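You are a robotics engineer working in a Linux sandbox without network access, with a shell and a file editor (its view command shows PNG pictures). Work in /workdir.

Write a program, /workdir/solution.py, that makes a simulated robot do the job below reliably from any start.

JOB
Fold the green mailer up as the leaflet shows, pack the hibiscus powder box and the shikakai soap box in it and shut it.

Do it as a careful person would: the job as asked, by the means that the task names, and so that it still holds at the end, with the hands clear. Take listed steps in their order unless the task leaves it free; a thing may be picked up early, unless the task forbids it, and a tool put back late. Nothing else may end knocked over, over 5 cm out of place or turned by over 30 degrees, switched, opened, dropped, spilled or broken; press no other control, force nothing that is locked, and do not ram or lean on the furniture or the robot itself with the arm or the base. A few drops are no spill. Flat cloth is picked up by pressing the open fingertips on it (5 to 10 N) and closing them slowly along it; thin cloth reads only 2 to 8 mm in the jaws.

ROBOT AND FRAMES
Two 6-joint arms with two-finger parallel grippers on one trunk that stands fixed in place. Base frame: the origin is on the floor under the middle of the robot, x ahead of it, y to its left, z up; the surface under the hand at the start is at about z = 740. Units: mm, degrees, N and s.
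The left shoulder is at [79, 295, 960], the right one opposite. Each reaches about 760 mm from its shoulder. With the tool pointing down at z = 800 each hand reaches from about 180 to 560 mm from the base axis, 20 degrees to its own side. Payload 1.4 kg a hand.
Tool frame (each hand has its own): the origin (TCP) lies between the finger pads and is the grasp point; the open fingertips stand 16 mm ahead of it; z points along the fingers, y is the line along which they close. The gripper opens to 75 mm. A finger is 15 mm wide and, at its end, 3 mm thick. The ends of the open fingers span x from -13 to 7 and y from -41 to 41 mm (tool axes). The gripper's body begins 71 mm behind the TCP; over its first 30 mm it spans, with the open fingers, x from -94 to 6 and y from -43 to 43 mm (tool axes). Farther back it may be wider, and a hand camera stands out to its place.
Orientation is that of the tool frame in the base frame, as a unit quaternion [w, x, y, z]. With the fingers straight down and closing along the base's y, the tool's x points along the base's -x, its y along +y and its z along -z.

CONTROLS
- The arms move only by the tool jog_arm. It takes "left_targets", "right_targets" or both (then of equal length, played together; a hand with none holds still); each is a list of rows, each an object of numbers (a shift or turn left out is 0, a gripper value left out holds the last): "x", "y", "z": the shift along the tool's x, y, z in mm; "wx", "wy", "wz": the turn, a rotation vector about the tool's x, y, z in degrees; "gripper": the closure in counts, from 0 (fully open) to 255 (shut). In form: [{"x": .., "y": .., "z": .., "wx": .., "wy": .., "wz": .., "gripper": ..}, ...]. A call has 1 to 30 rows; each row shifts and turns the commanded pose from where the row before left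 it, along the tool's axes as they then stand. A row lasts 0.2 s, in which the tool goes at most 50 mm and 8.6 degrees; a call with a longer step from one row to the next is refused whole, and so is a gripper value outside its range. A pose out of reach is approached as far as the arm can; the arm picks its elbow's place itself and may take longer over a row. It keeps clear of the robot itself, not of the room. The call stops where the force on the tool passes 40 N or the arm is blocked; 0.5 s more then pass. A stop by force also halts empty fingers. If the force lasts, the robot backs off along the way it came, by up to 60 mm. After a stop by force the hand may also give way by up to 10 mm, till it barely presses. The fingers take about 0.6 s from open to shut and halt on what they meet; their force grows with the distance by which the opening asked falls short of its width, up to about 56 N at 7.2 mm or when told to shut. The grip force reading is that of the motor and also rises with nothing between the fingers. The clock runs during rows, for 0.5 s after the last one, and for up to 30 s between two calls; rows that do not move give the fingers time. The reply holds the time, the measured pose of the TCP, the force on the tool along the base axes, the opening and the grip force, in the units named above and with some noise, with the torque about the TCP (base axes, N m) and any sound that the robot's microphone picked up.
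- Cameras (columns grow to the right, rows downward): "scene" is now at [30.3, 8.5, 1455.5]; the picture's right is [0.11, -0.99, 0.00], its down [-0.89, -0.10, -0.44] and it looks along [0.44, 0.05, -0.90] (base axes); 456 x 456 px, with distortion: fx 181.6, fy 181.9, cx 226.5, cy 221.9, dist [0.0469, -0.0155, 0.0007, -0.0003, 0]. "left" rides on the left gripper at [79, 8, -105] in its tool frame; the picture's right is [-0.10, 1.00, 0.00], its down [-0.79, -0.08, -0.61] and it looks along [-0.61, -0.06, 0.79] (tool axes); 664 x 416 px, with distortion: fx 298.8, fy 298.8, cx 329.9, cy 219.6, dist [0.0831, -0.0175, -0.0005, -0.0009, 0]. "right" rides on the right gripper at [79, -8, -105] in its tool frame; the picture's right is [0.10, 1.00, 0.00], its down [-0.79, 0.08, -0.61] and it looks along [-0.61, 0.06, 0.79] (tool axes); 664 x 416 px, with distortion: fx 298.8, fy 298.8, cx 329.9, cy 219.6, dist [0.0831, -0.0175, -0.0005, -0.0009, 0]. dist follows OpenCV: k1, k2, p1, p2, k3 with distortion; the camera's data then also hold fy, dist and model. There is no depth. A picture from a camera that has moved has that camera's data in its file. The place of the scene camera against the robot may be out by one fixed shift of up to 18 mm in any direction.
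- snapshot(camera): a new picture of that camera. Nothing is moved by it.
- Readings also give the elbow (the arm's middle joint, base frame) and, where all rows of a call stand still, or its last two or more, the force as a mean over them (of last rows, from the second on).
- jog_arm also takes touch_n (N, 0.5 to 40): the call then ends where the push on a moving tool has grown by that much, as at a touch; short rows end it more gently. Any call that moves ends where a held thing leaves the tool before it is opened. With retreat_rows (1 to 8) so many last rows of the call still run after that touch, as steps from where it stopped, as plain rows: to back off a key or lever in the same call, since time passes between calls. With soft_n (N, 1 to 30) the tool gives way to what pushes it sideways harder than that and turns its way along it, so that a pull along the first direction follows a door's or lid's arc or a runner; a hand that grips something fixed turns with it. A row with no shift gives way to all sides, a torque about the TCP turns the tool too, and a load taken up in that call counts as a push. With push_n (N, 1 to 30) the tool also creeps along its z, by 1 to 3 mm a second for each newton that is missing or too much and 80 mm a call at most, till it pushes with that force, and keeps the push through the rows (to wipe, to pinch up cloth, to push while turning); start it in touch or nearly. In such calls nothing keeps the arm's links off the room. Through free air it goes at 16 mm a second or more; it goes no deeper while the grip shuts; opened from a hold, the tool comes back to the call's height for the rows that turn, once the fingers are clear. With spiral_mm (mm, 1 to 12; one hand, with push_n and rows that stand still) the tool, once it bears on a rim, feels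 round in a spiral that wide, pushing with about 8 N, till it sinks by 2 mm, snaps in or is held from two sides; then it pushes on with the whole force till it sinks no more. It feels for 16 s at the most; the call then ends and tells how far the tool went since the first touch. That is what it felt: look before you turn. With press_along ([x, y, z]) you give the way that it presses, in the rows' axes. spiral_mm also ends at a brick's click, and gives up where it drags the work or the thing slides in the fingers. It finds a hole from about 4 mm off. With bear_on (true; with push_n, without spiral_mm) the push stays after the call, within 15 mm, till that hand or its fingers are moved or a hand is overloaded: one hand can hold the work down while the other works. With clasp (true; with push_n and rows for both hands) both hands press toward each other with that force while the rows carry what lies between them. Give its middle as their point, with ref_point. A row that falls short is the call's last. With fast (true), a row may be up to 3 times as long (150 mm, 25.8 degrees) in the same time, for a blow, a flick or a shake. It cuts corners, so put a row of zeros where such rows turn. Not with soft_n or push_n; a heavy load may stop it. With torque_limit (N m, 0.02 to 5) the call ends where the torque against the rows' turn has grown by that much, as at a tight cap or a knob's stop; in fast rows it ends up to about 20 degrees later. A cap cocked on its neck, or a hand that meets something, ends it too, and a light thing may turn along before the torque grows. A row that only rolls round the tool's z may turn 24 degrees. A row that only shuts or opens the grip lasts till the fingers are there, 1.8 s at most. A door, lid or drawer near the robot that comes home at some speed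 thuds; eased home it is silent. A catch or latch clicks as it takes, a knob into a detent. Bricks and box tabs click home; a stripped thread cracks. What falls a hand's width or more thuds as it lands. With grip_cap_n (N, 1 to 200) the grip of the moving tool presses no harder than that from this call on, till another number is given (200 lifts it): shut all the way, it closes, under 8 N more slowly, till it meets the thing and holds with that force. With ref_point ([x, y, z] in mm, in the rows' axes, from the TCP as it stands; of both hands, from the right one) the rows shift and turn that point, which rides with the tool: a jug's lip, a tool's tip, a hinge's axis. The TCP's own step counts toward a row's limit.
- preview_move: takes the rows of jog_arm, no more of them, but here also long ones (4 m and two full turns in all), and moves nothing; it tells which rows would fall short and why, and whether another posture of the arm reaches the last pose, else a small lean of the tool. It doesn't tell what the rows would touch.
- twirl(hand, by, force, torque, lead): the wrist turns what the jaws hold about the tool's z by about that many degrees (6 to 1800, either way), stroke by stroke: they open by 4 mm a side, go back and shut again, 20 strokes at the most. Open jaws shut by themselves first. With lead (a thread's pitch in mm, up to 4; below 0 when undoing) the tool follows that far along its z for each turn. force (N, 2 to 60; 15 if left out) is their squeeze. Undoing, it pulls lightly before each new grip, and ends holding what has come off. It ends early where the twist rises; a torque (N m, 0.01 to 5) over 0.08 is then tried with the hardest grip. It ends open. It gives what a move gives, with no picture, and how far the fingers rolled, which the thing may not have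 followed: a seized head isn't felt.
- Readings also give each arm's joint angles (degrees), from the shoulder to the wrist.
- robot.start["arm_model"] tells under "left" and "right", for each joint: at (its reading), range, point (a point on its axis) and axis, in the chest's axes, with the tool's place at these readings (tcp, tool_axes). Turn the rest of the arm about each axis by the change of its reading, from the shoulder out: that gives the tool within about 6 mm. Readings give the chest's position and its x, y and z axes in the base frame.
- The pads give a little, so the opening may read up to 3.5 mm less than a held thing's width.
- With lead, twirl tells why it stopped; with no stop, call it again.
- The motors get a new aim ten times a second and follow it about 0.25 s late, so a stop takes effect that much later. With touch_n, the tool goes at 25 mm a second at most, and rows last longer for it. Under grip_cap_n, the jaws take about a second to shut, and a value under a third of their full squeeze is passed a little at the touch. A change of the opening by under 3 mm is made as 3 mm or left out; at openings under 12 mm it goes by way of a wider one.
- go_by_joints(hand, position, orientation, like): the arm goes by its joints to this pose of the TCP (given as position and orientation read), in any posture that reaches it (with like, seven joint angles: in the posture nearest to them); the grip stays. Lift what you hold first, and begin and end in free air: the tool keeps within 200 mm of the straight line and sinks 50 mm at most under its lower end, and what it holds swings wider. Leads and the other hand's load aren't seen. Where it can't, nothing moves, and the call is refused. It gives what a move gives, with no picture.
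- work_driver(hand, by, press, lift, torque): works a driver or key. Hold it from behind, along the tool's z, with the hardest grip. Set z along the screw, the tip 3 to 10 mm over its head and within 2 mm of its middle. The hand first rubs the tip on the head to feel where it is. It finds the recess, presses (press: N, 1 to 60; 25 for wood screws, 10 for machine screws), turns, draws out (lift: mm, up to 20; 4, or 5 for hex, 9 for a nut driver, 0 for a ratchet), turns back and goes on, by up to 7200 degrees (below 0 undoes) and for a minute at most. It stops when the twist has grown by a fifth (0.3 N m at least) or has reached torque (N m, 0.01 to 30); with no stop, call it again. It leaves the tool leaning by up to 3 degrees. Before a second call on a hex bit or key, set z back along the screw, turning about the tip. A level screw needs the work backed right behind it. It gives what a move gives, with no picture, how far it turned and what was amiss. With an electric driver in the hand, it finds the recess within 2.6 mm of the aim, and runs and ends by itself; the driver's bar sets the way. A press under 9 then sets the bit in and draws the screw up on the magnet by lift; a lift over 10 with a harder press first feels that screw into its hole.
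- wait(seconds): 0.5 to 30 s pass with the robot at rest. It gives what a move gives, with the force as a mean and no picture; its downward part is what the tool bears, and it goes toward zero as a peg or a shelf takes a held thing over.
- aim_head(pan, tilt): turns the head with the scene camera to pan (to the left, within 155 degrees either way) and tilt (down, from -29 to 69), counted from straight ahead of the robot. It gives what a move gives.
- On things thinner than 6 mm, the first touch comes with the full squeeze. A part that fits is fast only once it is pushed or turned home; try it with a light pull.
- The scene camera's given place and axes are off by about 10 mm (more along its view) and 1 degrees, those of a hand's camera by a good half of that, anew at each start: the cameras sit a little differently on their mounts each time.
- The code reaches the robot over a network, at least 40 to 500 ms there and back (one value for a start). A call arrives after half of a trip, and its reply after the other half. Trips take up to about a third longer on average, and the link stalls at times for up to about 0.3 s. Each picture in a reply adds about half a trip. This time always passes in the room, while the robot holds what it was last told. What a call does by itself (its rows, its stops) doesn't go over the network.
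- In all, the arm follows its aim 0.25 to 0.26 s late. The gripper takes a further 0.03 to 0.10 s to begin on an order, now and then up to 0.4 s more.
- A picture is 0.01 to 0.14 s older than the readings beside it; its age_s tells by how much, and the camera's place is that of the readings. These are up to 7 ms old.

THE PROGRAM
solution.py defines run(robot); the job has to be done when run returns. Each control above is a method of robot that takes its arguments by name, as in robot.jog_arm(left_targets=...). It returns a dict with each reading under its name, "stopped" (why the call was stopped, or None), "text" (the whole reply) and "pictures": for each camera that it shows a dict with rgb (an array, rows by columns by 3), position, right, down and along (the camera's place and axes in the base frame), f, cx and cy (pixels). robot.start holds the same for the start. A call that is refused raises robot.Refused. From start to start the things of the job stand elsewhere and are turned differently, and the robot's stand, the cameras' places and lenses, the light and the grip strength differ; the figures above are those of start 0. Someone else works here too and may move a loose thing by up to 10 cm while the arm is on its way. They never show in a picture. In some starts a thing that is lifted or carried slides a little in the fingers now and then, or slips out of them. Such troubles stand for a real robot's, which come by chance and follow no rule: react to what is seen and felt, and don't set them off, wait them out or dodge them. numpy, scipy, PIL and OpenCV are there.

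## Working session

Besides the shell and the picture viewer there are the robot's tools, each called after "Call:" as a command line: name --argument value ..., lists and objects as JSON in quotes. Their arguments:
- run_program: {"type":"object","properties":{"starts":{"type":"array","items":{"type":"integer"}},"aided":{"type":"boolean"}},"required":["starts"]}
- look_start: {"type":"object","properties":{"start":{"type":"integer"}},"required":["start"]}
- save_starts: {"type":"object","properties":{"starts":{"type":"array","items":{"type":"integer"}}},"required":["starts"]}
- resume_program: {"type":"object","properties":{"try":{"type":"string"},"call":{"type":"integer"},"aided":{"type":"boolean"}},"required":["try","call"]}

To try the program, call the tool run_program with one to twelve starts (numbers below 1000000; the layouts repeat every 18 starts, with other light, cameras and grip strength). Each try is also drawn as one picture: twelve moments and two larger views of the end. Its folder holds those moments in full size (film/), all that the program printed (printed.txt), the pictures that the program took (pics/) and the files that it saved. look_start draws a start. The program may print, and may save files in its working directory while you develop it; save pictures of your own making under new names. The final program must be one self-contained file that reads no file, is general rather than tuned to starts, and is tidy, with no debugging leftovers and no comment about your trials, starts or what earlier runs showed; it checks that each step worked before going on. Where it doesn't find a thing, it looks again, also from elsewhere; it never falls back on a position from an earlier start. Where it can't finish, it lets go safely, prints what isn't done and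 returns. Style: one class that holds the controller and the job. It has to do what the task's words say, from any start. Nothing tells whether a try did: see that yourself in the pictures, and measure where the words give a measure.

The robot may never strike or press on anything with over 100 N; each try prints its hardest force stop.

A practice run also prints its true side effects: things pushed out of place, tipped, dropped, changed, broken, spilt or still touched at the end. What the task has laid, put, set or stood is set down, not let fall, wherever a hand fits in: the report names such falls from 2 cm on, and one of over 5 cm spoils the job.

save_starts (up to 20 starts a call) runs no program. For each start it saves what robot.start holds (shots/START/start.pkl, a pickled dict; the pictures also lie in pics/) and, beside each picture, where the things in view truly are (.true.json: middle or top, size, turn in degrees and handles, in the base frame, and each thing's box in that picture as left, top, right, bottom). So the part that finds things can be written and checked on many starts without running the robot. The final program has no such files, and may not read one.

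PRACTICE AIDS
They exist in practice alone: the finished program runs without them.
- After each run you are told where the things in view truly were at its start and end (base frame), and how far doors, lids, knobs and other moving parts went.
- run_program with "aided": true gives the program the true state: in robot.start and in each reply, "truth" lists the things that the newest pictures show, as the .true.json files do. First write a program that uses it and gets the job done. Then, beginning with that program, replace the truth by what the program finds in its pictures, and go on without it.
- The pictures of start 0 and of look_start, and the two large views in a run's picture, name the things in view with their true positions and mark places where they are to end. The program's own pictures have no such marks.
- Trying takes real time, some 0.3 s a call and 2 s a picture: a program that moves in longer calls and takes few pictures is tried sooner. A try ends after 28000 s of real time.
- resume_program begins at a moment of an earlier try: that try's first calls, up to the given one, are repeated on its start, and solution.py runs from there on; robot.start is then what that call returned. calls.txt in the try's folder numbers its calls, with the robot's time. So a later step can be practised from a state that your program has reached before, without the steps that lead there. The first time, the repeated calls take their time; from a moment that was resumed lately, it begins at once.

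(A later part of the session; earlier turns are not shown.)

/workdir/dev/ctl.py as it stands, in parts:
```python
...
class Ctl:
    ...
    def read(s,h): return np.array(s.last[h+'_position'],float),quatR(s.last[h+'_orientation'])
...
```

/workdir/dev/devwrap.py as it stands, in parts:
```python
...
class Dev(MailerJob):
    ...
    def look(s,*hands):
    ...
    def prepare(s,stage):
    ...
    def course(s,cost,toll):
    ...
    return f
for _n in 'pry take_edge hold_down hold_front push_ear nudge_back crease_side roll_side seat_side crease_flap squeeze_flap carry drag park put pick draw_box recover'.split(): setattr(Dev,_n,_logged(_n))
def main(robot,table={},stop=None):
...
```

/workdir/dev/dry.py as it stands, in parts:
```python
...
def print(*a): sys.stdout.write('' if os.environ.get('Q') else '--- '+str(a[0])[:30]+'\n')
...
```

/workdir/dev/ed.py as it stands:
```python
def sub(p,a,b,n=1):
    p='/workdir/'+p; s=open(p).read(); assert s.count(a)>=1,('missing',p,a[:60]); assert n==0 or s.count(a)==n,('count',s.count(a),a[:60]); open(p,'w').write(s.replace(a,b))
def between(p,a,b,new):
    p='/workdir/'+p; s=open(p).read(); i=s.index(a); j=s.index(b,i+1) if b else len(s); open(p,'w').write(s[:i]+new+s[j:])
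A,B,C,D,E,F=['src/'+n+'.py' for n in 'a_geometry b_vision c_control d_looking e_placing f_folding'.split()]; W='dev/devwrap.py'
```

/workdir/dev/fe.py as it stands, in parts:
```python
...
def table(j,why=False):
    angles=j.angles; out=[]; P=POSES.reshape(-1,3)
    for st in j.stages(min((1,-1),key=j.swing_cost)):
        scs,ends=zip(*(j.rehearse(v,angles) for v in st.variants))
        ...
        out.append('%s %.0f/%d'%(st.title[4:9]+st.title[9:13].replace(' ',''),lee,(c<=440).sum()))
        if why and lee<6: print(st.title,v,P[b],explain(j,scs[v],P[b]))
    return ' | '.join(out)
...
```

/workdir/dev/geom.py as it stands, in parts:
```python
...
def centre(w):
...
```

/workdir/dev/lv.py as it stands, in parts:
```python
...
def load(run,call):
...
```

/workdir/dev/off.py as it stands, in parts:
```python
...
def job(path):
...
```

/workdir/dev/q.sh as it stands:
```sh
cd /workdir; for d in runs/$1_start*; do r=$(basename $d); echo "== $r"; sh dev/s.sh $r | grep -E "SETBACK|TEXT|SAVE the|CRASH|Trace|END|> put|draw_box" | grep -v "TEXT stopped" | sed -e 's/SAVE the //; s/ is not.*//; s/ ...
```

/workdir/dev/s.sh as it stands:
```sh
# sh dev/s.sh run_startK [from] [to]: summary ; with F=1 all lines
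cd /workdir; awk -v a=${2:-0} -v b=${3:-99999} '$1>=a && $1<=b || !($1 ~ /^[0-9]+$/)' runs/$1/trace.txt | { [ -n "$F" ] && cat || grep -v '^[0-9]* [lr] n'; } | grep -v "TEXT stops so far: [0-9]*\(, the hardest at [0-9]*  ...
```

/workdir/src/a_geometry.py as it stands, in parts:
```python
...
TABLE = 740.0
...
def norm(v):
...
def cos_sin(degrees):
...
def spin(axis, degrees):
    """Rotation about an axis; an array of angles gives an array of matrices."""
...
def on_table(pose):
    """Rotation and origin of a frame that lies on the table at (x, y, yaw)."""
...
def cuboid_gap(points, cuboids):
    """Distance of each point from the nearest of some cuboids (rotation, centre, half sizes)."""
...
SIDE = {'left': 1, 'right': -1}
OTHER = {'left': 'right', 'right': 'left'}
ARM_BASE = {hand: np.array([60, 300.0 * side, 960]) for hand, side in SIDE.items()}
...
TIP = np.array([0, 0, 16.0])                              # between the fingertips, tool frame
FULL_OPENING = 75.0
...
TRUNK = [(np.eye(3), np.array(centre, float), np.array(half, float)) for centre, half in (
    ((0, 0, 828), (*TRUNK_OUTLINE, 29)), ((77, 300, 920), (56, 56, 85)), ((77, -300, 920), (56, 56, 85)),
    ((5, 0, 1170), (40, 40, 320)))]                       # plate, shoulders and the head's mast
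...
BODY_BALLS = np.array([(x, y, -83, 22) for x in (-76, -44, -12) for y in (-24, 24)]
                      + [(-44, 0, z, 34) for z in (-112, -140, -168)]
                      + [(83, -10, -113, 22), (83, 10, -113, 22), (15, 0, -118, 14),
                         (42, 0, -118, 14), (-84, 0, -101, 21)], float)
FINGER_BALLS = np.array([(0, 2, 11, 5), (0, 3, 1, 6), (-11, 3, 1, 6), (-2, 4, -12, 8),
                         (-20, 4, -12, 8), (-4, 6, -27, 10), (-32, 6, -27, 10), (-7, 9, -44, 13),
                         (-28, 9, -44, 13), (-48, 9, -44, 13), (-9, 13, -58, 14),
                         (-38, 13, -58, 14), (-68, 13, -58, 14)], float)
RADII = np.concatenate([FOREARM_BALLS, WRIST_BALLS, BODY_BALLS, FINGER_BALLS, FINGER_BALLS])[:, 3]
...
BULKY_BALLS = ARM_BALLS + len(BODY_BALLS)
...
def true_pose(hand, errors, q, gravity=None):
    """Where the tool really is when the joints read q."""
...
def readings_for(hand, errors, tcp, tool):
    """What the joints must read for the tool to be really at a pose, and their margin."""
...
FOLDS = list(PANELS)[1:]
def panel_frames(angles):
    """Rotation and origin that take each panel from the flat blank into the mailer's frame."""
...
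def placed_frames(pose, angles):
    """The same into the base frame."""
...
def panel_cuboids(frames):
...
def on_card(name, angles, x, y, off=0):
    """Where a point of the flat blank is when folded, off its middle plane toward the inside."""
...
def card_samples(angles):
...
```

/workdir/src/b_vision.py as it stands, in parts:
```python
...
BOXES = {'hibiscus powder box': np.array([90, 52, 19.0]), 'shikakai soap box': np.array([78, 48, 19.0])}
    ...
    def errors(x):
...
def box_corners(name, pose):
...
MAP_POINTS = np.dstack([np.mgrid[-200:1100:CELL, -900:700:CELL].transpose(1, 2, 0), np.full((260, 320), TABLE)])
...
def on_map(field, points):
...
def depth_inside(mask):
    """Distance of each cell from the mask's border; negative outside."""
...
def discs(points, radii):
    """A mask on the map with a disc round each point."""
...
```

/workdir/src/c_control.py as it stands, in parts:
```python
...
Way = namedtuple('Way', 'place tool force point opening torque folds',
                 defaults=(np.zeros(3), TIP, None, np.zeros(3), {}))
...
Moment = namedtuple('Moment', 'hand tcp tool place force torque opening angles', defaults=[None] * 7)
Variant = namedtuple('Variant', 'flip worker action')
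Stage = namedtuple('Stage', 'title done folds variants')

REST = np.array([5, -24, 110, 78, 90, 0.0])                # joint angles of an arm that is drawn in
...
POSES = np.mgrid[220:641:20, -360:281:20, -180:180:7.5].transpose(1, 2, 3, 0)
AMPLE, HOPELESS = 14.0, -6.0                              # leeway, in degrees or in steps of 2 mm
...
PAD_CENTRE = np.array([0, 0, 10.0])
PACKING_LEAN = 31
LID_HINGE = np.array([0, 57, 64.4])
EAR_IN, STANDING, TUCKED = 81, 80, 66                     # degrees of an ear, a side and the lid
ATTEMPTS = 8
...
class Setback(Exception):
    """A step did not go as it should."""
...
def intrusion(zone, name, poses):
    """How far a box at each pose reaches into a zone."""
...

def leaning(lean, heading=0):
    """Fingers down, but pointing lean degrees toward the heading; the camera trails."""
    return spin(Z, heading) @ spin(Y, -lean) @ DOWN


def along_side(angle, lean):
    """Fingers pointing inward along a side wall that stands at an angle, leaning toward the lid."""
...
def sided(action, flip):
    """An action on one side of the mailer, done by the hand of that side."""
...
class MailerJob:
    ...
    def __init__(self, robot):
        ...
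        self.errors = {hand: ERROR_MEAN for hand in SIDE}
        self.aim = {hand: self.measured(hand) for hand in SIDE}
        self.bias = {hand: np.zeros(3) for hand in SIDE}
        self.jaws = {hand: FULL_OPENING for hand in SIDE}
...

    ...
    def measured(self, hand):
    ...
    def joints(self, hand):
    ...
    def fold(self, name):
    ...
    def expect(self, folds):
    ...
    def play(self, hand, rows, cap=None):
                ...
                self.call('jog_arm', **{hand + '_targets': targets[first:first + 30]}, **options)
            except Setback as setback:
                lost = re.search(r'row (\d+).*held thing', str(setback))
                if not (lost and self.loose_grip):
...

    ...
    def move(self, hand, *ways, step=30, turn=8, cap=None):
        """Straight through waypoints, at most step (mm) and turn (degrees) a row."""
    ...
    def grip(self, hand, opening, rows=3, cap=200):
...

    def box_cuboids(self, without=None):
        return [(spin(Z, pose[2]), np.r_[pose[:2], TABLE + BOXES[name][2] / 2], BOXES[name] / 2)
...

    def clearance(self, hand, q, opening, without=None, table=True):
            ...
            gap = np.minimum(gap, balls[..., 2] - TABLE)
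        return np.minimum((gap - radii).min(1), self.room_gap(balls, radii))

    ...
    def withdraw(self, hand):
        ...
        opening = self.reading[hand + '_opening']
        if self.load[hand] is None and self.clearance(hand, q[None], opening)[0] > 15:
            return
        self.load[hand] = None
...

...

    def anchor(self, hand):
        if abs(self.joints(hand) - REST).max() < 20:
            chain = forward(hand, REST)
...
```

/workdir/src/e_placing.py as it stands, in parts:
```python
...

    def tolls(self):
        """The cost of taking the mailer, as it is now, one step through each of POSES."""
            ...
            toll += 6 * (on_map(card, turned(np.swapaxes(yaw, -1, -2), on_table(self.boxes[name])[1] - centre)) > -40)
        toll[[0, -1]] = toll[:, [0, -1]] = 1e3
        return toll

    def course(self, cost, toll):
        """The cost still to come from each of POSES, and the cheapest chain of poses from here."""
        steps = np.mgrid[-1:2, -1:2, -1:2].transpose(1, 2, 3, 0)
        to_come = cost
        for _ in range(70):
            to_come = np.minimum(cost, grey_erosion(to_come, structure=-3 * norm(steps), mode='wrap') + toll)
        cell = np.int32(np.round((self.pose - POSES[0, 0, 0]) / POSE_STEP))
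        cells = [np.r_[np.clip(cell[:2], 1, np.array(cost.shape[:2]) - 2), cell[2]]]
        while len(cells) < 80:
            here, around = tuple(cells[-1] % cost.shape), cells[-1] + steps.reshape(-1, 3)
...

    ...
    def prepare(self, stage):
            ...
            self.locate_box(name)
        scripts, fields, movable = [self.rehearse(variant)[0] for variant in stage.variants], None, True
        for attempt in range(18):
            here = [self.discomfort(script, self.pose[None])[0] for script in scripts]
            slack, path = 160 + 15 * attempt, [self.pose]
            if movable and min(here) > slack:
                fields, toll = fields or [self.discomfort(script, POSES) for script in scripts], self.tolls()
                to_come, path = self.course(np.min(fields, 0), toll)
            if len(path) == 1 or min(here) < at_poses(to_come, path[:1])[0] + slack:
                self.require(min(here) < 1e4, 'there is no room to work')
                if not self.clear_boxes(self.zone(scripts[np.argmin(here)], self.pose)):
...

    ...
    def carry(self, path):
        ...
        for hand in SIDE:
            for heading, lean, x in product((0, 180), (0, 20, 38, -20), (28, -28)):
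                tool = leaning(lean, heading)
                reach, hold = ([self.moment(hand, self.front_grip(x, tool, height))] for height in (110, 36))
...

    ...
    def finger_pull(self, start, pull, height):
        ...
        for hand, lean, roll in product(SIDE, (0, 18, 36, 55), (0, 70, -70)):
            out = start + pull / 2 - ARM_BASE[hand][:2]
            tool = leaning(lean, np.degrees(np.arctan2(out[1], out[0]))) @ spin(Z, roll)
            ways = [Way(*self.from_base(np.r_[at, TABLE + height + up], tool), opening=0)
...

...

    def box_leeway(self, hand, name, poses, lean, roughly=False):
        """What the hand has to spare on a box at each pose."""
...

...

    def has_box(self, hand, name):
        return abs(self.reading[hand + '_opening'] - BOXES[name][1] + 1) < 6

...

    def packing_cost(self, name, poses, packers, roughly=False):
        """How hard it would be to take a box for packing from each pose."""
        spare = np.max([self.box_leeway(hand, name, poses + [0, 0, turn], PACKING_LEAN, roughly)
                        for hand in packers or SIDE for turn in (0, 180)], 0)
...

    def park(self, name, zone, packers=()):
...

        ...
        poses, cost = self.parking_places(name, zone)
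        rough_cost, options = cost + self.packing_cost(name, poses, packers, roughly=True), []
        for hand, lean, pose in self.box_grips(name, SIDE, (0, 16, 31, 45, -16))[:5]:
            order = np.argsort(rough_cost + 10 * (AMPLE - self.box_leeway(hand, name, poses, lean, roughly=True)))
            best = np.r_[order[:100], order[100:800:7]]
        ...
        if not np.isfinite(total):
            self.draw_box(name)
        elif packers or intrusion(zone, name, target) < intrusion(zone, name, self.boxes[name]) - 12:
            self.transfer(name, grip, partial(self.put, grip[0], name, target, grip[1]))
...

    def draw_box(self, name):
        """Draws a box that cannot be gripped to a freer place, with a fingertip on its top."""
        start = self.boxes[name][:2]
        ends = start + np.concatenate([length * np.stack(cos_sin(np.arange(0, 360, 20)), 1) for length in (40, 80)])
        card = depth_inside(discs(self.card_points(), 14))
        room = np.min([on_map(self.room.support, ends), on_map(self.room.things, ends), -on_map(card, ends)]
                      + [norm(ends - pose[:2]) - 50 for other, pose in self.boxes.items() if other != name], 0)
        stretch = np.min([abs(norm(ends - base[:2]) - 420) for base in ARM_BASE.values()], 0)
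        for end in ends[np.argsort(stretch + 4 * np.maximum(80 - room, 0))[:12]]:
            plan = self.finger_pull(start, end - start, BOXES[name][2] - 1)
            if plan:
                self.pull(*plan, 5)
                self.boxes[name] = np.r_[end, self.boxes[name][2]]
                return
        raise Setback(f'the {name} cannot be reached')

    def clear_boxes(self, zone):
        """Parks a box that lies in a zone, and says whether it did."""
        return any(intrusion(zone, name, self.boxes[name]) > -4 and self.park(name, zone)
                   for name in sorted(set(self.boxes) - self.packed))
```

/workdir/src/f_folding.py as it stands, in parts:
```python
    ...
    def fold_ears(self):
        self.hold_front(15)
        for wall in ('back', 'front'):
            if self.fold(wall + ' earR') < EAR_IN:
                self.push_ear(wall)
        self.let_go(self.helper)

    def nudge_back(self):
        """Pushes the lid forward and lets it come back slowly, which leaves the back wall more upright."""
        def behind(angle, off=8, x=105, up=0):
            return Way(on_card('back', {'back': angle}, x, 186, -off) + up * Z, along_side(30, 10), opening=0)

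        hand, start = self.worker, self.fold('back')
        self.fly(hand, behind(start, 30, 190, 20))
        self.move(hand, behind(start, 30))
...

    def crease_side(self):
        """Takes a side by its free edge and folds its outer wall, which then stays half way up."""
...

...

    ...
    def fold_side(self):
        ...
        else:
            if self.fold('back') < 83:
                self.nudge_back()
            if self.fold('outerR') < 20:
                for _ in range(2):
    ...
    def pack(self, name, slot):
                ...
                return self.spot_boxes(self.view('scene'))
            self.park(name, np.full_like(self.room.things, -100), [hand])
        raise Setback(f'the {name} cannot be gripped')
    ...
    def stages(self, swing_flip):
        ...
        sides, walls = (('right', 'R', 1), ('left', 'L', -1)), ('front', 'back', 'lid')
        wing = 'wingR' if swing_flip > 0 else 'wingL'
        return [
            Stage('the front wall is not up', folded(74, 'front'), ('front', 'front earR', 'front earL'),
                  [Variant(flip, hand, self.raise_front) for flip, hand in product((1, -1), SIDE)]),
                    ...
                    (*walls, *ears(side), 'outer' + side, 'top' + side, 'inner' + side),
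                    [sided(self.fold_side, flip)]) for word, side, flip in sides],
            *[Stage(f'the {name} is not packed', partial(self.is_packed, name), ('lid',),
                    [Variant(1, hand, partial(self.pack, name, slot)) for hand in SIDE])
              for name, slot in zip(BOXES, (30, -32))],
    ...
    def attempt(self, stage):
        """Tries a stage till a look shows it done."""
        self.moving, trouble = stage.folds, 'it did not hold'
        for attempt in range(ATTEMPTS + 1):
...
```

```bash
cd /workdir && grep -n "wing" src/a_geometry.py | head; grep -h -A9 "> nudge_back" runs/087_start2[245]/trace.txt | cut -c1-150 | head -24; cat > /tmp/a.py <<'E'
exec(open('/workdir/dev/mp.py').read())
P=POSES.reshape(-1,3)
def st(c): m=c.min(); return '%.0f/%d/%d'%(AMPLE-m/40 if m<=440 else 3-(m-440)/100,(c<=440).sum(),(c<=240).sum())
def nudge(self,tool,x,y):
    def behind(angle, off=8, out=0):
        return Way(on_card('back', {'back': angle}, x, y, -off)-out*tool[:,2], tool, opening=0)
    self.hold_front(18)
    self.move(self.worker,behind(70,30,50),behind(70,30),behind(70),behind(88),behind(99))
sets=[]
for k in (41,52,44,47):
    j=job(glob.glob(f'runs/088_start{k}/state_*.pkl')[0]); j.angles.update({'front':87,'back':86,**{n:90 for n in FOLDS if 'ear' in n}})
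    for flip in (1,-1):
        c=j.discomfort(j.rehearse(sided(j.fold_side,flip))[0],P); print(k%18,flip,st(c),end='; '); i=c<=440; sets.append((j,flip,P[i],c[i]))
print()
for a,lean,roll in product((30,45,60,75),(-25,-10,10),(0,-45,45)):
    tool=along_side(a,lean)@spin(Z,roll); x,y=118,196
    b=np.r_[BODY_BALLS,FINGER_BALLS[1:],FINGER_BALLS[1:]*[1,-1,1,1]]; g=[]
    for ang in (70,99):
        fr=panel_frames({**{n:0. for n in FOLDS},'back':ang}); c=(b[:,:3]-TIP)@tool.T+on_card('back',{'back':ang},x,y,-8); g.append((cuboid_gap(c,panel_cuboids(fr))-b[:,3]).min())
    if min(g)<-3: continue
    print(a,lean,roll,np.round(g),*[st(np.maximum(c,j.discomfort(j.rehearse(sided(partial(nudge,j,tool,x,y),flip),{**j.angles,'back':70})[0],Q))) for j,flip,Q,c in sets])
E
python3 /tmp/a.py
```

```text
275:                ('wing', 'lid', 82, [(82, 122), (90, 124), (101, 128.5), (112.5, 137), (125, 151),
486 > nudge_back
487 r n27 g190,124,136 e-3,-0,4 F1,2,0 op0.0/42 mv0.3,-2.5,0.5   
488 r n3 g105,124,116 e-0,-2,2 F1,-6,1 op0.0/42 mv0.3,-2.5,0.5   
489 r n15 g105,44,131 e1,4,-1 F-1,4,1 op0.0/42 mv0.3,-2.5,0.5 lift4,3 back=92 lid=2 front=92 wR=6  
490 r n13 g105,91,126 e-0,-0,1 F1,-2,0 op0.0/42 mv1.3,-2.4,0.5 back=85 front=90 wR=2  
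491 r n4 g190,103,144 e1,-0,-6 F-0,3,-1 op0.0/42 mv1.3,-2.4,0.5   
491 > pry innerR
492 r n16 g163,0,53 e-2,-0,2 F-0,0,0 op70.9/0 mv1.3,-2.4,0.5   
493 r n2 g163,0,12 e-0,0,2 F-0,2,1 op70.9/0 mv1.3,-2.4,0.5   
494 r n1 g163,0,12 e-0,0,1 F0,0,0 op70.9/0 mv1.3,-2.4,0.5   
--
458 > nudge_back
459 r n18 g190,128,134 e-0,-2,2 F-1,-3,0 op0.0/42 mv-2.4,-2.3,0.1   
460 r n3 g105,128,114 e0,-2,-2 F-0,4,-2 op0.0/42 mv-2.4,-2.3,0.1   
461 r n16 g105,44,131 e1,3,1 F0,4,-1 op0.0/42 mv-2.4,-2.3,0.1 lift3,3 wR=6 back=92 lid=3 front=91  
462 r n13 g105,91,126 e-1,-1,2 F-1,-2,0 op0.0/42 mv-2.4,-2.3,0.1 wR=2 back=84 lid=1 front=89  
463 r n4 g190,103,144 e0,-2,0 F-2,-4,0 op0.0/42 mv-2.4,-2.3,0.1   
463 > pry innerR
464 r n15 g163,0,53 e-0,-2,1 F-0,-1,0 op71.5/0 mv-2.4,-2.3,0.1   
465 r n2 g163,0,12 e0,1,2 F0,-2,2 op71.5/0 mv-2.4,-2.3,0.1   
466 r n1 g163,0,12 e0,-0,-0 F-0,1,0 op71.5/0 mv-2.4,-2.3,0.1   
--
411 > nudge_back
412 r n17 g190,129,133 e-2,-1,1 F0,-1,0 op0.0/43 mv1.4,-10.7,-0.0   
5 1 8/46/1; 5 -1 13/31/9; 16 1 9/89/8; 16 -1 13/113/39; 8 1 11/129/27; 8 -1 13/144/44; 11 1 12/107/29; 11 -1 9/94/1; 
30 -25 0 [3. 8.] -93/0/0 -93/0/0 -93/0/0 -93/0/0 -93/0/0 -93/0/0 -93/0/0 -93/0/0
30 -25 -45 [2. 6.] -93/0/0 -93/0/0 -93/0/0 -93/0/0 -93/0/0 -93/0/0 -93/0/0 -93/0/0
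30 -25 45 [3. 6.] -93/0/0 -93/0/0 -93/0/0 -93/0/0 -93/0/0 -93/0/0 -93/0/0 -93/0/0
30 -10 0 [-0.  4.] -93/0/0 -93/0/0 -93/0/0 -93/0/0 -93/0/0 1/0/0 -93/0/0 -93/0/0
30 -10 -45 [-2.  3.] -93/0/0 -4/0/0 -93/0/0 2/0/0 -1/0/0 3/1/0 -6/0/0 -93/0/0
30 -10 45 [-1.  2.] -93/0/0 -2/0/0 -93/0/0 4/1/0 -93/0/0 3/1/0 -5/0/0 -93/0/0
45 -25 0 [3. 8.] -93/0/0 -93/0/0 -93/0/0 -93/0/0 -93/0/0 -93/0/0 -93/0/0 -93/0/0
45 -25 -45 [1. 7.] -93/0/0 -93/0/0 -93/0/0 -93/0/0 -93/0/0 -93/0/0 -93/0/0 -93/0/0
45 -25 45 [2. 6.] -93/0/0 -93/0/0 -93/0/0 -93/0/0 -93/0/0 -93/0/0 -93/0/0 -93/0/0
45 -10 0 [-2.  5.] -93/0/0 -93/0/0 -93/0/0 -93/0/0 -4/0/0 -93/0/0 -93/0/0 -93/0/0
45 -10 45 [-2.  3.] -93/0/0 -93/0/0 -93/0/0 -1/0/0 -3/0/0 -2/0/0 -93/0/0 -93/0/0
60 -25 0 [2. 9.] -93/0/0 -93/0/0 -93/0/0 -93/0/0 -93/0/0 -93/0/0 -93/0/0 -93/0/0
60 -25 -45 [0. 7.] -93/0/0 -93/0/0 -93/0/0 -93/0/0 -93/0/0 -93/0/0 -93/0/0 -93/0/0
60 -25 45 [1. 7.] -93/0/0 -93/0/0 -93/0/0 -93/0/0 -93/0/0 -93/0/0 -93/0/0 -93/0/0
75 -25 0 [2. 9.] -93/0/0 -93/0/0 -93/0/0 -93/0/0 -93/0/0 -93/0/0 -93/0/0 -93/0/0
75 -25 -45 [-0.  7.] -93/0/0 -93/0/0 -93/0/0 -93/0/0 -93/0/0 -93/0/0 -93/0/0 -93/0/0
75 -25 45 [0. 7.] -93/0/0 -93/0/0 -93/0/0 -93/0/0 -93/0/0 -93/0/0 -93/0/0 -93/0/0
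```

```bash
cd /workdir && for r in runs/08[3-7]_start*; do echo "$r: $(awk '/SAVE the right ears/{on=1} /SAVE the hibi/{on=0} on' $r/trace.txt | grep -o "> nudge_back\|> roll_side\|> carry\|> push_ear back\|> crease_side\|> pry\| back=[0-9]*\| b=[0-9/]*\|SAVE the [a-z]* [a-z]*" | sed 's/ back=/ /; s/> //; s/SAVE the//' | tr '\n' ' ' | tr -s ' ')"; done | cut -c1-520
```

```text
runs/083_start11: 
runs/084_start2: 
runs/085_start11: 
runs/086_start19:  right ears carry 81 81 81 push_ear back 83 70 70 left ears carry 71 72 push_ear back 82 69 69 right side carry 69 70 nudge_back 92 84 pry 85 crease_side 84 roll_side 88 89 left side carry 89 89 pry 87 crease_side 87 roll_side 89 89 
runs/086_start21:  right ears carry 82 82 81 push_ear back 80 72 72 left ears carry 72 72 push_ear back 79 70 71 right side carry 71 71 nudge_back 92 85 pry 85 crease_side 85 roll_side 87 89 left side carry 88 89 pry 87 crease_side 87 carry 88 88 crease_side 88 roll_side 89 89 
runs/086_start26:  right ears carry 81 80 81 push_ear back 85 83 72 72 left ears carry 73 73 push_ear back 80 71 71 right side carry 71 72 nudge_back 92 85 pry 85 crease_side 84 roll_side 88 88 left side carry 88 89 pry 87 crease_side 87 roll_side 89 89 
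runs/086_start31:  right ears carry 80 80 80 push_ear back 85 84 70 70 left ears carry 71 71 push_ear back 82 70 70 right side carry 71 71 nudge_back 92 84 pry 85 crease_side 84 roll_side 88 88 left side carry 88 88 pry 87 crease_side 87 roll_side 89 89 
runs/087_start22:  right ears carry 80 79 79 push_ear back 85 81 70 70 left ears carry 71 71 push_ear back 81 71 71 right side carry 71 71 72 nudge_back 92 85 pry 86 crease_side 85 roll_side 87 88 left side carry 89 89 pry 87 crease_side 87 carry 88 88 crease_side 88 roll_side 89 88 
runs/087_start23:  right ears carry 83 79 79 77 push_ear back 80 70 71 left ears carry 70 71 push_ear back 78 70 70 right side 71 71 71 70 71 71 70 71 
runs/087_start24:  right ears carry 82 82 81 push_ear back 70 70 left ears carry 71 71 push_ear back 82 81 70 71 right side 71 nudge_back 92 84 pry 85 crease_side 84 roll_side 87 88 left side carry 88 88 pry 87 crease_side 87 roll_side 89 88 
runs/087_start25:  right ears carry 81 81 81 push_ear back 83 81 70 70 left ears carry 70 70 push_ear back 80 71 71 right side carry 71 70 nudge_back 92 84 pry 84 crease_side 83 roll_side 82 84 88 88 left side carry 88 89 pry 86 88 87 crease_side 87 roll_side 89 88 
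```

```bash
cd /workdir && python3 - <<'E'
exec(open('dev/ed.py').read())
between(F,"        hand, start = self.worker, self.fold('back')\n","    def crease_side",'''        self.hold_front(15)
        hand, start = self.worker, self.fold('back')
        self.fly(hand, behind(start, 30, 175, 20))
        self.move(hand, behind(start, 30))
        self.move(hand, behind(start), behind(88), behind(99), step=6)
        self.move(hand, behind(90), behind(83), behind(78), step=4)
        self.move(hand, behind(78, 20), behind(78, 20, 175, 20))
        self.expect({'back': 84})
        self.let_go(self.helper)

''')
sub(F,"""            if self.fold('back') < 83:
                self.nudge_back()
""","",2)
sub(C,"Stage = namedtuple('Stage', 'title done folds variants')","Stage = namedtuple('Stage', 'title done folds variants first', defaults=[None])")
sub(F,"""        wing = 'wingR' if swing_flip > 0 else 'wingL'
""","""        wing = 'wingR' if swing_flip > 0 else 'wingL'
        upright = Stage('the back wall leans', folded(79, 'back'), walls, [sided(self.nudge_back, flip) for flip in (1, -1)])
""")
sub(F,"""                    [sided(self.fold_side, flip)]) for""","""                    [sided(self.fold_side, flip)], upright) for""")
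between(F,"        self.moving, trouble = stage.folds","            except Setback as setback:\n                trouble",'''        trouble = 'it did not hold'
        for attempt in range(ATTEMPTS + 1):
            try:
                self.moving = stage.folds
                if attempt:
                    self.look()
                if stage.done():
                    return
                if attempt < ATTEMPTS:
                    if stage.first:
                        self.attempt(stage.first)
                        self.moving = stage.folds
                    self.flip, self.worker, action = self.prepare(stage)
                    self.rest(self.helper)
                    action()
''')
sub('dev/fe.py',"for st in j.stages(min((1,-1),key=j.swing_cost)):","S=j.stages(min((1,-1),key=j.swing_cost)); S.insert(5,S[5].first)\n    for st in S:")
sub('dev/fe.py',"if why and lee<6","if why and lee<8")
E
(python3 dev/fe.py 41 43 48 > /tmp/f1 &) ; python3 dev/fe.py 52 47 44; sleep 8; cat /tmp/f1
```

```text
L16 frontwal 14/71 | lid isno 14/2366 | back wall 11/37 | rightear 14/86 | left ears 14/185 | back wall 14/289 | rightsid 11/89 | left side 9/86 | hibiscus 14/8645 | shikakai 14/8908 | rightwin 14/227 | left wing 14/425 | lid isno 14/336 34s
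the left side is not locked 0 [ 400.  -180.   -97.5] {'card': (6, 9, 'l', [-168, 0, 3]), 'joint4': (6, 21, 'l', [-92, -5, 112])}
L11 frontwal 14/143 | lid isno 14/2249 | back wall 11/127 | rightear 14/243 | left ears 14/481 | back wall 14/425 | rightsid 14/107 | left side 5/12 | hibiscus 14/7944 | shikakai 14/8137 | rightwin 14/212 | left wing 14/447 | lid isno 14/162 35s
L8 frontwal 14/108 | lid isno 14/2524 | back wall 12/82 | rightear 14/156 | left ears 14/261 | back wall 14/386 | rightsid 13/129 | left side 9/88 | hibiscus 14/9059 | shikakai 14/9356 | rightwin 14/320 | left wing 14/467 | lid isno 14/352 34s
the back wall is not up 0 [ 300. -140. -105.] {'room': (11, 5, 'l', [-143, 174, 18]), 'card': (13, 16, 'r', [20, 20, 33]), 'cardlee': (2, 25, 'l', [-121, -58, 60]), 'trunk': (16, 25, 'l', [-121, -58, 60])}
L5 frontwal 14/52 | lid isno 14/2028 | back wall 3/0 | rightear 14/43 | left ears 14/58 | back wall 14/112 | rightsid 11/46 | left side 9/29 | hibiscus 14/7562 | shikakai 14/7867 | rightwin 14/132 | left wing 14/199 | lid isno 14/186 30s
L7 frontwal 14/140 | lid isno 14/2610 | back wall 13/149 | rightear 14/205 | left ears 14/285 | back wall 14/420 | rightsid 14/139 | left side 10/102 | hibiscus 14/9092 | shikakai 14/9332 | rightwin 14/360 | left wing 14/491 | lid isno 14/364 38s
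L12 frontwal 14/138 | lid isno 14/2791 | back wall 14/102 | rightear 14/188 | left ears 14/259 | back wall 14/415 | rightsid 14/149 | left side 10/111 | hibiscus 14/9302 | shikakai 14/9577 | rightwin 14/282 | left wing 14/476 | lid isno 14/361 36s
```

```bash
cd /workdir && F=1 W=210 sh dev/s.sh 087_start22 590 600; echo; F=1 W=260 sh dev/s.sh 087_start22 1230 1240; sed -n 1,22p src/a_geometry.py; grep -n "^def card_samples" -A10 src/*.py | cut -d- -f3-; grep -n "^def panel_cuboids" -A10 src/*.py | cut -d- -f3-
```

```text
590 l n14 fly 384,-25,917 e4 mv3.9,-2.0,-0.1 lid=-2  
592 l n15 fly 403,37,946 e1 mv3.9,-2.0,-0.1   
593 LOOK 0.80 11s 444,-118,279 mv3.6,-2.4,-0.1 f=89 b=87 oR=87/90 tR=82 iR=98 beR=90 feR=90 iL=12 beL=87 feL=96
593 > crease_side
593 > take_edge innerR
594 l n21 g232,-5,51 e-0,1,2 F0,-0,2 op29.9/0 mv3.6,-2.4,-0.1   
595 l n2 g232,-5,7 e1,-0,-1 F-0,-1,2 op29.9/0 mv3.6,-2.4,-0.1   
596 l n1 g232,-5,7 e0,0,-0 F-1,-1,-2 op29.9/0 mv3.6,-2.4,-0.1   
597 TEXT stopped in row 8 (left hand): the force on the tool passed its limit at 40 N (the readings are from after the stop); the commanded pose is now the measured one
597 SETBACK stopped in row 8 (left hand): the force on the tool passed its limit at 40 N (the readings are from after the stop); the commanded pose is now the measured one
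597 l n10 g199,-5,1 e18,1,6 F-0,-1,2 op29.9/0 mv6.4,-0.9,-0.1 lift4,1   stopped in row 8 (left hand): the force on the tool passed its limit at 40 N (the readings are from after the stop); the commanded pose is
597 > recover
598 l n13 fly 377,137,790 e2 mv3.4,-1.4,-0.1   
599 r n13 fly 392,-206,834 e8 mv2.4,-1.5,-0.1   
600 l n17 fly 251,294,1007 e3 mv2.4,-1.5,-0.1   

1230 r n4 g57,60,210 e0,-0,2 F1,-1,0 op2.2/58 mv1.2,-3.0,0.3   
1231 r n21 g57,25,183 e3,0,-2 F2,-1,4 op2.2/58 mv1.2,-3.0,0.3 lid=-1 tuck=77  
1233 r n13 g91,13,226 e-3,1,-0 F-3,1,0 op36.0/0 mv1.2,-3.0,0.3 tuck=43  
1234 r n13 fly 388,-167,960 e1 mv1.2,-3.0,0.3   
1236 TEXT right hand out of reach, approached as far as the arm can: row 9 (row 9: the arm would meet the other arm; short by 25.0 mm and 0.0 degrees)
1236 SETBACK a move fell short
1236 r n10 fly 272,-56,947 e0 mv1.2,-3.0,0.3   
1236 > recover
1237 l n13 fly 419,97,784 e58 mv-32.8,-20.2,-3.7 tL=86 iL=94  
1238 l n19 fly 248,285,1008 e10 mv-45.3,-37.2,-0.7   
1239 r n15 fly 255,-292,1008 e6 mv-45.3,-37.2,-0.7   
"""Fold the green mailer as its leaflet shows, pack the two boxes in it and shut it.

Units are mm, degrees, N and s. The mailer's frame has its origin on the table under the middle
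of the base panel, y toward the lid and z up. A pose of the mailer is (x, y, yaw) in the base frame.
"""
import re
from collections import namedtuple
from functools import partial
from itertools import islice, product

import cv2
import numpy as np
from scipy.ndimage import distance_transform_edt, grey_erosion, map_coordinates
from scipy.optimize import least_squares
from scipy.sparse.csgraph import dijkstra
from scipy.spatial.distance import cdist
from scipy.spatial.transform import Rotation

X, Y, Z = np.eye(3)
TABLE = 740.0


src/a_geometry.py:342:def card_samples(angles):
    return np.r_[face_points(angles)[::6], panel_corners(angles)[::2]]


def blank_labels():
    """A map of the flat blank, two cells a millimetre, with the number of the panel in each."""
    labels = np.full((1200, 1200), -1, np.int32)
    for number, panel in enumerate(PANELS.values()):
        cv2.fillPoly(labels, [np.int32(np.round((panel.outline + 300) * 16))], number, shift=3)
    return labels

src/a_geometry.py:307:def panel_cuboids(frames):
    cuboids = []
    for name, (rotation, origin) in frames.items():
        low, high = PANELS[name].outline.min(0), PANELS[name].outline.max(0)
        cuboids.append((rotation, rotation[:, :2] @ (low + high) / 2 + origin,
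                        np.r_[(high - low) / 2, CARD / 2]))
    return cuboids


def panel_corners(angles):
    """The corners of all panels in the mailer's frame."""
```

```bash
cd /workdir && python3 - <<'E'
exec(open('dev/ed.py').read())
sub(C,"""            self.aim = {hand: self.measured(hand) for hand in SIDE}
            raise Setback(self""","""            self.aim.update({hand: self.measured(hand) for hand in SIDE
                             if self.reading['stopped'] or hand + '_targets' in arguments})
            raise Setback(self""")
between(C,"    def box_cuboids(","        return np.minimum((gap - radii)",'''    def clearance(self, hand, q, opening, without=()):
        """The room that an arm and its load have at joint readings q (one a row).

        without may name boxes, the 'mailer' and the 'table'.
        """
        balls, radii = self.balls(hand, q, opening), RADII
        if self.load[hand] is not None:
            tcp, tool = true_pose(hand, self.errors[hand], q)
            balls = np.concatenate([balls, tcp[:, None] + self.load[hand] @ np.swapaxes(tool, 1, 2)], 1)
            radii = np.r_[RADII, np.full(len(self.load[hand]), 10)]
        solids = [(spin(Z, pose[2]), np.r_[pose[:2], TABLE + BOXES[name][2] / 2], BOXES[name] / 2)
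                  for name, pose in self.boxes.items() if name not in {*without, *self.packed}]
        if 'mailer' not in without:
            solids += panel_cuboids(placed_frames(self.pose, self.angles))
        other = self.balls(OTHER[hand], self.joints(OTHER[hand]), self.jaws[OTHER[hand]])
        gap = cuboid_gap(balls, solids + TRUNK)
        gap = np.minimum(gap, (cdist(balls.reshape(-1, 3), other) - RADII).min(1).reshape(gap.shape) - 15)
        if 'table' not in without:
            gap = np.minimum(gap, balls[..., 2] - TABLE)
''')
sub(C,"""        if self.load[hand] is None and self.clearance(hand, q[None], opening)[0] > 15:
            return""","""        if self.load[hand] is None and (self.drawn_in(hand) or self.clearance(hand, q[None], opening)[0] > 15):
            return""")
sub(C,"""    def anchor(self, hand):
        if abs(self.joints(hand) - REST).max() < 20:""","""    def drawn_in(self, hand):
        return abs(self.joints(hand) - REST).max() < 20

    def anchor(self, hand):
        if self.drawn_in(hand):""")
sub(C,"Variant = namedtuple('Variant', 'flip worker action')","Variant = namedtuple('Variant', 'flip worker action box', defaults=[None])")
sub(C,"PACKING_LEAN = 31\n","PACKING_LEAN, BOX_LEANS = 31, (0, 16, 31, 45, -16)\n")
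sub(C,"EAR_IN, STANDING","NOWHERE = np.full(MAP_POINTS.shape[:2], -100.0)          # an empty zone\nEAR_IN, STANDING")
sub(F,"self.flip, self.worker, action = self.prepare(stage)","self.flip, self.worker, action, _ = self.prepare(stage)")
sub(F,"partial(self.pack, name, slot)) for","partial(self.pack, name, slot), name) for")
sub(F,"np.full_like(self.room.things, -100)","NOWHERE")
sub(A,"grey_erosion, map_coordinates","grey_erosion, map_coordinates, uniform_filter")
between(E,"    def tolls(self):","        toll[[0, -1]]",'''    def tolls(self, box_toll=6):
        """The cost of taking the mailer, as it is now, one step through each of POSES."""
        toll = 4 + 15 * np.maximum(6 - self.card_leeway(self.angles, POSES), 0)
        card, (yaw, centre) = depth_inside(discs(card_samples(self.angles), 20)), on_table(POSES)
        for name in set(self.boxes) - self.packed:
            corners = (box_corners(name, self.boxes[name]) - centre[..., None, :]) @ yaw
            toll += box_toll * (on_map(card, corners).max(-1) > -5)
''')
sub(E,'''        """The cost still to come from each of POSES, and the cheapest chain of poses from here."""
        steps = np.mgrid[-1:2, -1:2, -1:2].transpose(1, 2, 3, 0)
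        to_come = cost
''','''        """The cost still to come from each of POSES, and the cheapest chain of poses from here.

        As the mailer is not placed exactly, it ends where the poses round about are cheap too.
        """
        steps = np.mgrid[-1:2, -1:2, -1:2].transpose(1, 2, 3, 0)
        about = uniform_filter(np.minimum(cost, 1000), 3, mode='wrap')
        to_come = cost = cost + 0.3 * (about - about.min())
''')
between(E,"        scripts, fields, movable =","            slack, path",'''        scripts, fields, movable = [self.rehearse(variant)[0] for variant in stage.variants], None, True

        def costs(poses):
            return [self.discomfort(script, poses) + (self.blocking(variant.box, [variant.worker], poses) if variant.box else 0)
                    for script, variant in zip(scripts, stage.variants)]

        for attempt in range(18):
            here = np.ravel(costs(self.pose[None]))
''')
sub(E,"fields or [self.discomfort(script, POSES) for script in scripts], self.tolls()","fields or costs(POSES), self.tolls()")
between(E,"    def box_leeway(","    def has_box(",'''    def box_postures(self, hand, poses, lean):
        """Joint readings, and their margins, on a box at each pose and above it."""
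        tools = leaning(lean, poses[:, 2])
        return [readings_for(hand, self.errors[hand], on_table(poses)[1] + height * Z - tools @ PAD_CENTRE, tools)
                for height in (11, 75)]

    def box_leeway(self, hand, name, poses, lean, without=()):
        """What the hand has to spare on a box at each pose; with without=None, only within its reach."""
        spare = np.full(len(poses), AMPLE)
        for q, margin in self.box_postures(hand, poses, lean):
            spare = np.minimum(spare, margin)
            if without is not None:
                spare = np.minimum(spare, self.clearance(hand, q, FULL_OPENING, (name, 'table', *without)) / 2 + 3)
        return spare

    def box_grips(self, name, hands, leans, without=()):
        """The ways to take a box, best first: hand, lean and the box's pose as that grip has it."""
        poses = self.boxes[name] + [[0, 0, 0], [0, 0, 180]]
        grips = [(spare - 0.05 * abs(lean), hand, lean, pose) for hand, lean in product(hands, leans)
                 for spare, pose in zip(self.box_leeway(hand, name, poses, lean, without), poses) if spare > 2.5]
        return [grip[1:] for grip in sorted(grips, key=lambda grip: -grip[0])]

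    def blocking(self, name, packers, poses):
        """The cost of the mailer's standing, at each pose, between the arms and a box.

        A box that no packer can take as it lies costs more, as it has to be moved first.
        """
        direct = self.box_grips(name, packers, [PACKING_LEAN], ['mailer'])
        place = self.boxes[name][:2]
        grips = direct or self.box_grips(name, SIDE, BOX_LEANS, ['mailer'])[:2] or [
            (hand, PACKING_LEAN, np.r_[place, heading(place - ARM_BASE[hand][:2])]) for hand in SIDE]
        (yaw, centre), card, gaps = on_table(poses), panel_cuboids(panel_frames(self.angles)), []
        for hand, lean, pose in grips:
            q = np.concatenate([q for q, _ in self.box_postures(hand, pose[None], lean)])
            balls = self.balls(hand, q, FULL_OPENING)[:, :BULKY_BALLS:2].reshape(-1, 3)
            gap = cuboid_gap((balls - centre[..., None, :]) @ yaw, card) - np.tile(RADII[:BULKY_BALLS:2], 2)
            gaps.append(gap.min(-1))
        return 12 * np.maximum(45 - np.max(gaps, 0), 0) + (0 if direct else 200)

    def make_way(self, name):
        """Slides the mailer out from between the arms and a box, and says whether it did."""
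        if self.angles['front'] < 60 or self.blocking(name, (), self.pose) < 300:
            return False
        if not self.carry(self.course(self.blocking(name, (), POSES), self.tolls(150))[1]):
            return False
        self.look()
        return True

''')
sub(E,"    def packing_cost(self, name, poses, packers, roughly=False):","    def packing_cost(self, name, poses, packers, without=('mailer',)):")
sub(E,"PACKING_LEAN, roughly)","PACKING_LEAN, without)")
sub(E,"packers, roughly=True)","packers, None)")
sub(E,"lean, roughly=True)","lean, None)")
sub(E,"(0, 16, 31, 45, -16))[:5]","BOX_LEANS)[:5]")
sub(E,"""            self.draw_box(name)
        elif""","""            if not self.make_way(name):
                self.draw_box(name)
        elif""")
between(E,"    def draw_box(","    def clear_boxes(",'''    def draw_box(self, name):
        """Draws a box that cannot be gripped to where it can, with a fingertip on its top."""
        start = self.boxes[name]
        pulls = np.concatenate([length * np.stack([*cos_sin(np.arange(0, 360, 15)), np.zeros(24)], 1)
                                for length in (30, 60, 90, 130)])
        ends, passed = start + pulls, start + pulls * np.array([0.5, 1])[:, None, None]
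        others = [box_corners(other, pose) for other, pose in self.boxes.items() if other not in {name, *self.packed}]
        in_the_way = np.maximum(depth_inside(discs(np.concatenate([self.card_points(), *others]), 22)), -self.room.things)
        room = np.minimum(on_map(self.room.support, ends) - 45, -intrusion(in_the_way, name, passed).max(0))
        spare = np.max([self.box_leeway(hand, name, ends + [0, 0, turn], lean)
                        for hand, lean, turn in product(SIDE, BOX_LEANS, (0, 180))], 0)
        merit = np.minimum(spare, 10) + np.minimum(room, 0) - 0.02 * norm(pulls)
        for end in ends[np.argsort(-merit)[:12]]:
            plan = self.finger_pull(start[:2], (end - start)[:2], BOXES[name][2] - 1)
            if plan:
                self.pull(*plan, 5)
                self.boxes[name] = end
                return
        raise Setback(f'the {name} cannot be reached')

''')
sub(E,"""            out = start + pull / 2 - ARM_BASE[hand][:2]
            tool = leaning(lean, np.degrees(np.arctan2(out[1], out[0]))) @ spin(Z, roll)""","""            tool = leaning(lean, heading(start + pull / 2 - ARM_BASE[hand][:2])) @ spin(Z, roll)""")
sub(C,"def leaning(lean, heading=0):\n    \"\"\"Fingers down, but pointing lean degrees toward the heading; the camera trails.\"\"\"\n    return spin(Z, heading)","def heading(direction):\n    return np.degrees(np.arctan2(direction[1], direction[0]))\n\n\ndef leaning(lean, toward=0):\n    \"\"\"Fingers down, but pointing lean degrees toward a heading; the camera trails.\"\"\"\n    return spin(Z, toward)")
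sub(E,"""            for heading, lean, x in product((0, 180), (0, 20, 38, -20), (28, -28)):
                tool = leaning(lean, heading)""","""            for toward, lean, x in product((0, 180), (0, 20, 38, -20), (28, -28)):
                tool = leaning(lean, toward)""")
sub(W,"put pick draw_box recover","put pick draw_box make_way lift_wing recover")
E
grep -n "^def box_corners" -A8 src/*.py | cut -d- -f3-; grep -n "^def on_map" -A8 src/*.py | cut -d- -f3-;  grep -n "^def turned" -A4 src/*.py | cut -d- -f3-; grep -n "turned(" src/*.py | wc -l; grep -n "^def find_box" -A42 src/b_vision.py | cut -d- -f2-;  grep -n "^def make_view" -A25 src/b_vision.py | cut -d- -f2-
```

```text
src/b_vision.py:266:def box_corners(name, pose):
    yaw, centre = on_table(pose)
    signs = np.array([(x, y, z) for x in (-0.5, 0.5) for y in (-0.5, 0.5) for z in (0, 1)])
    return (signs * BOXES[name]) @ yaw.T + centre


def find_box(view, name, allowed):
    """A box's pose from the hull of its colour, and the hull's misfit in mm; None if not in sight.

src/b_vision.py:342:def on_map(field, points):
    cells = np.clip(np.round((points[..., :2] - MAP_CORNER) / CELL), 0, np.array(field.shape) - 1)
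    return field[cells[..., 0].astype(int), cells[..., 1].astype(int)]


def depth_inside(mask):
    """Distance of each cell from the mask's border; negative outside."""
    return CELL * (distance_transform_edt(mask) - distance_transform_edt(~mask))

src/a_geometry.py:50:def turned(rotation, v):
    """Rotations applied to vectors, both with any leading dimensions."""
    return (rotation @ np.asarray(v, float)[..., None])[..., 0]


4
272:def find_box(view, name, allowed):
    """A box's pose from the hull of its colour, and the hull's misfit in mm; None if not in sight.

    allowed tells of points on the table whether the box can be there.
    """
    red, yellow = over_wood(view)
    mask = (red > 0.13) & (yellow < -0.3 if name.startswith('hibiscus') else yellow > -0.08)
    mask = cv2.morphologyEx(np.uint8(mask), cv2.MORPH_CLOSE, np.ones((3, 3)))
    mask = cv2.morphologyEx(mask, cv2.MORPH_OPEN, np.ones((2, 2)) if view.focal[0] < 250 else np.ones((3, 3)))
    directions = np.stack(cos_sin(np.arange(0, 360, 6)))
    fits = []
    for contour in cv2.findContours(mask, cv2.RETR_EXTERNAL, cv2.CHAIN_APPROX_NONE)[0]:
        pixels = contour[:, 0].astype(float)
        ray = sight_lines(view, pixels.mean(0))
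        depth = (TABLE + 10 - view.place[2]) / min(ray[2], -0.05)
        middle, size = view.place + depth * ray, depth / view.focal[0]
        inside = cv2.fillConvexPoly(np.zeros_like(mask), cv2.convexHull(contour), 1) > 0
        if not (1800 < inside.sum() * size**2 < 17000 and np.percentile(red[inside], 70) > 0.19 and allowed(middle)):
            continue
        extent = (pixels @ directions).max(0)

        def misfit(x):
            return ((project(view, box_corners(name, x[:3])) @ directions).max(0) + x[3] - extent) * size

        fit = min((least_squares(misfit, np.r_[middle[:2], yaw, 0], loss='soft_l1', max_nfev=15,
                                 bounds=([-np.inf] * 3 + [-1.5], [np.inf] * 3 + [0.7]))
                   for yaw in (0, 60, 120)), key=lambda result: result.cost)
        fits.append((np.sqrt(np.mean(fit.fun**2)), *fit.x[:3]))
    return (np.array(min(fits)[1:]), min(fits)[0]) if fits else None


def solve_arm_errors(errors, pose, sightings, fingertips):
    """Both arms' errors and the flat blank's pose, from its edges and the fingertips in pictures.

    sightings: (hand, joint readings, view, edges); fingertips: (hand, view, tool point, pixel).
    Also gives each sighting's median misfit in pixels.
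    """
    gravity = [gravity_torques(hand, q) for hand, q, _, _ in sightings]

    def state(x):
        return pose + x[:3] * [20, 20, 3], {hand: ERROR_MEAN + ERROR_SPREAD * part
                                            for hand, part in zip(SIDE, x[3:].reshape(2, -1))}

14:def make_view(picture, axes, place, arms, wood):
    """arms: the ball centres of each arm; wood: its colour, unless the card in sight tells better."""
    focal, centre = np.array([picture['f'], picture['fy']]), np.array([picture['cx'], picture['cy']])
    matrix = np.array([[focal[0], 0, centre[0]], [0, focal[1], centre[1]], [0, 0, 1]])
    height, width = picture['rgb'].shape[:2]
    maps = cv2.initUndistortRectifyMap(matrix, np.array(picture['dist'], float), None, matrix,
                                       (width, height), cv2.CV_32FC1)
    image = cv2.remap(picture['rgb'], *maps, cv2.INTER_CUBIC, borderMode=cv2.BORDER_REPLICATE)
    image = cv2.GaussianBlur(image.astype(np.float32), (0, 0), 0.6) + 4
    colour = np.log(image[..., :2] / image[..., 1:])
    card = cv2.erode(np.uint8(np.all(abs(colour - wood - GREEN) < 0.2, -1)), np.ones((5, 5))) > 0
    if card.sum() > 1000:
        wood = np.median(colour[card], 0) - GREEN
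    hidden = np.uint8((maps[0] < 1) | (maps[0] > width - 2) | (maps[1] < 1) | (maps[1] > height - 2))
    view = View(axes, place, focal, centre, wood, *cv2.split(colour - np.float32(wood)), np.log(image.sum(-1)), hidden)
    for balls in arms:
        draw_arm(view, balls)
    return view


def draw_arm(view, balls):
    """Marks what an arm hides: its parts are the hulls of runs of its balls."""
    depth = (balls - view.place) @ view.axes[:, 2]
    ring = np.stack(cos_sin(np.arange(0, 360, 30)), -1)
    radii = view.focal[0] * (RADII + 3) / np.maximum(depth, 1)
    rims = project(view, balls)[:, None] + ring * radii[:, None, None]
```

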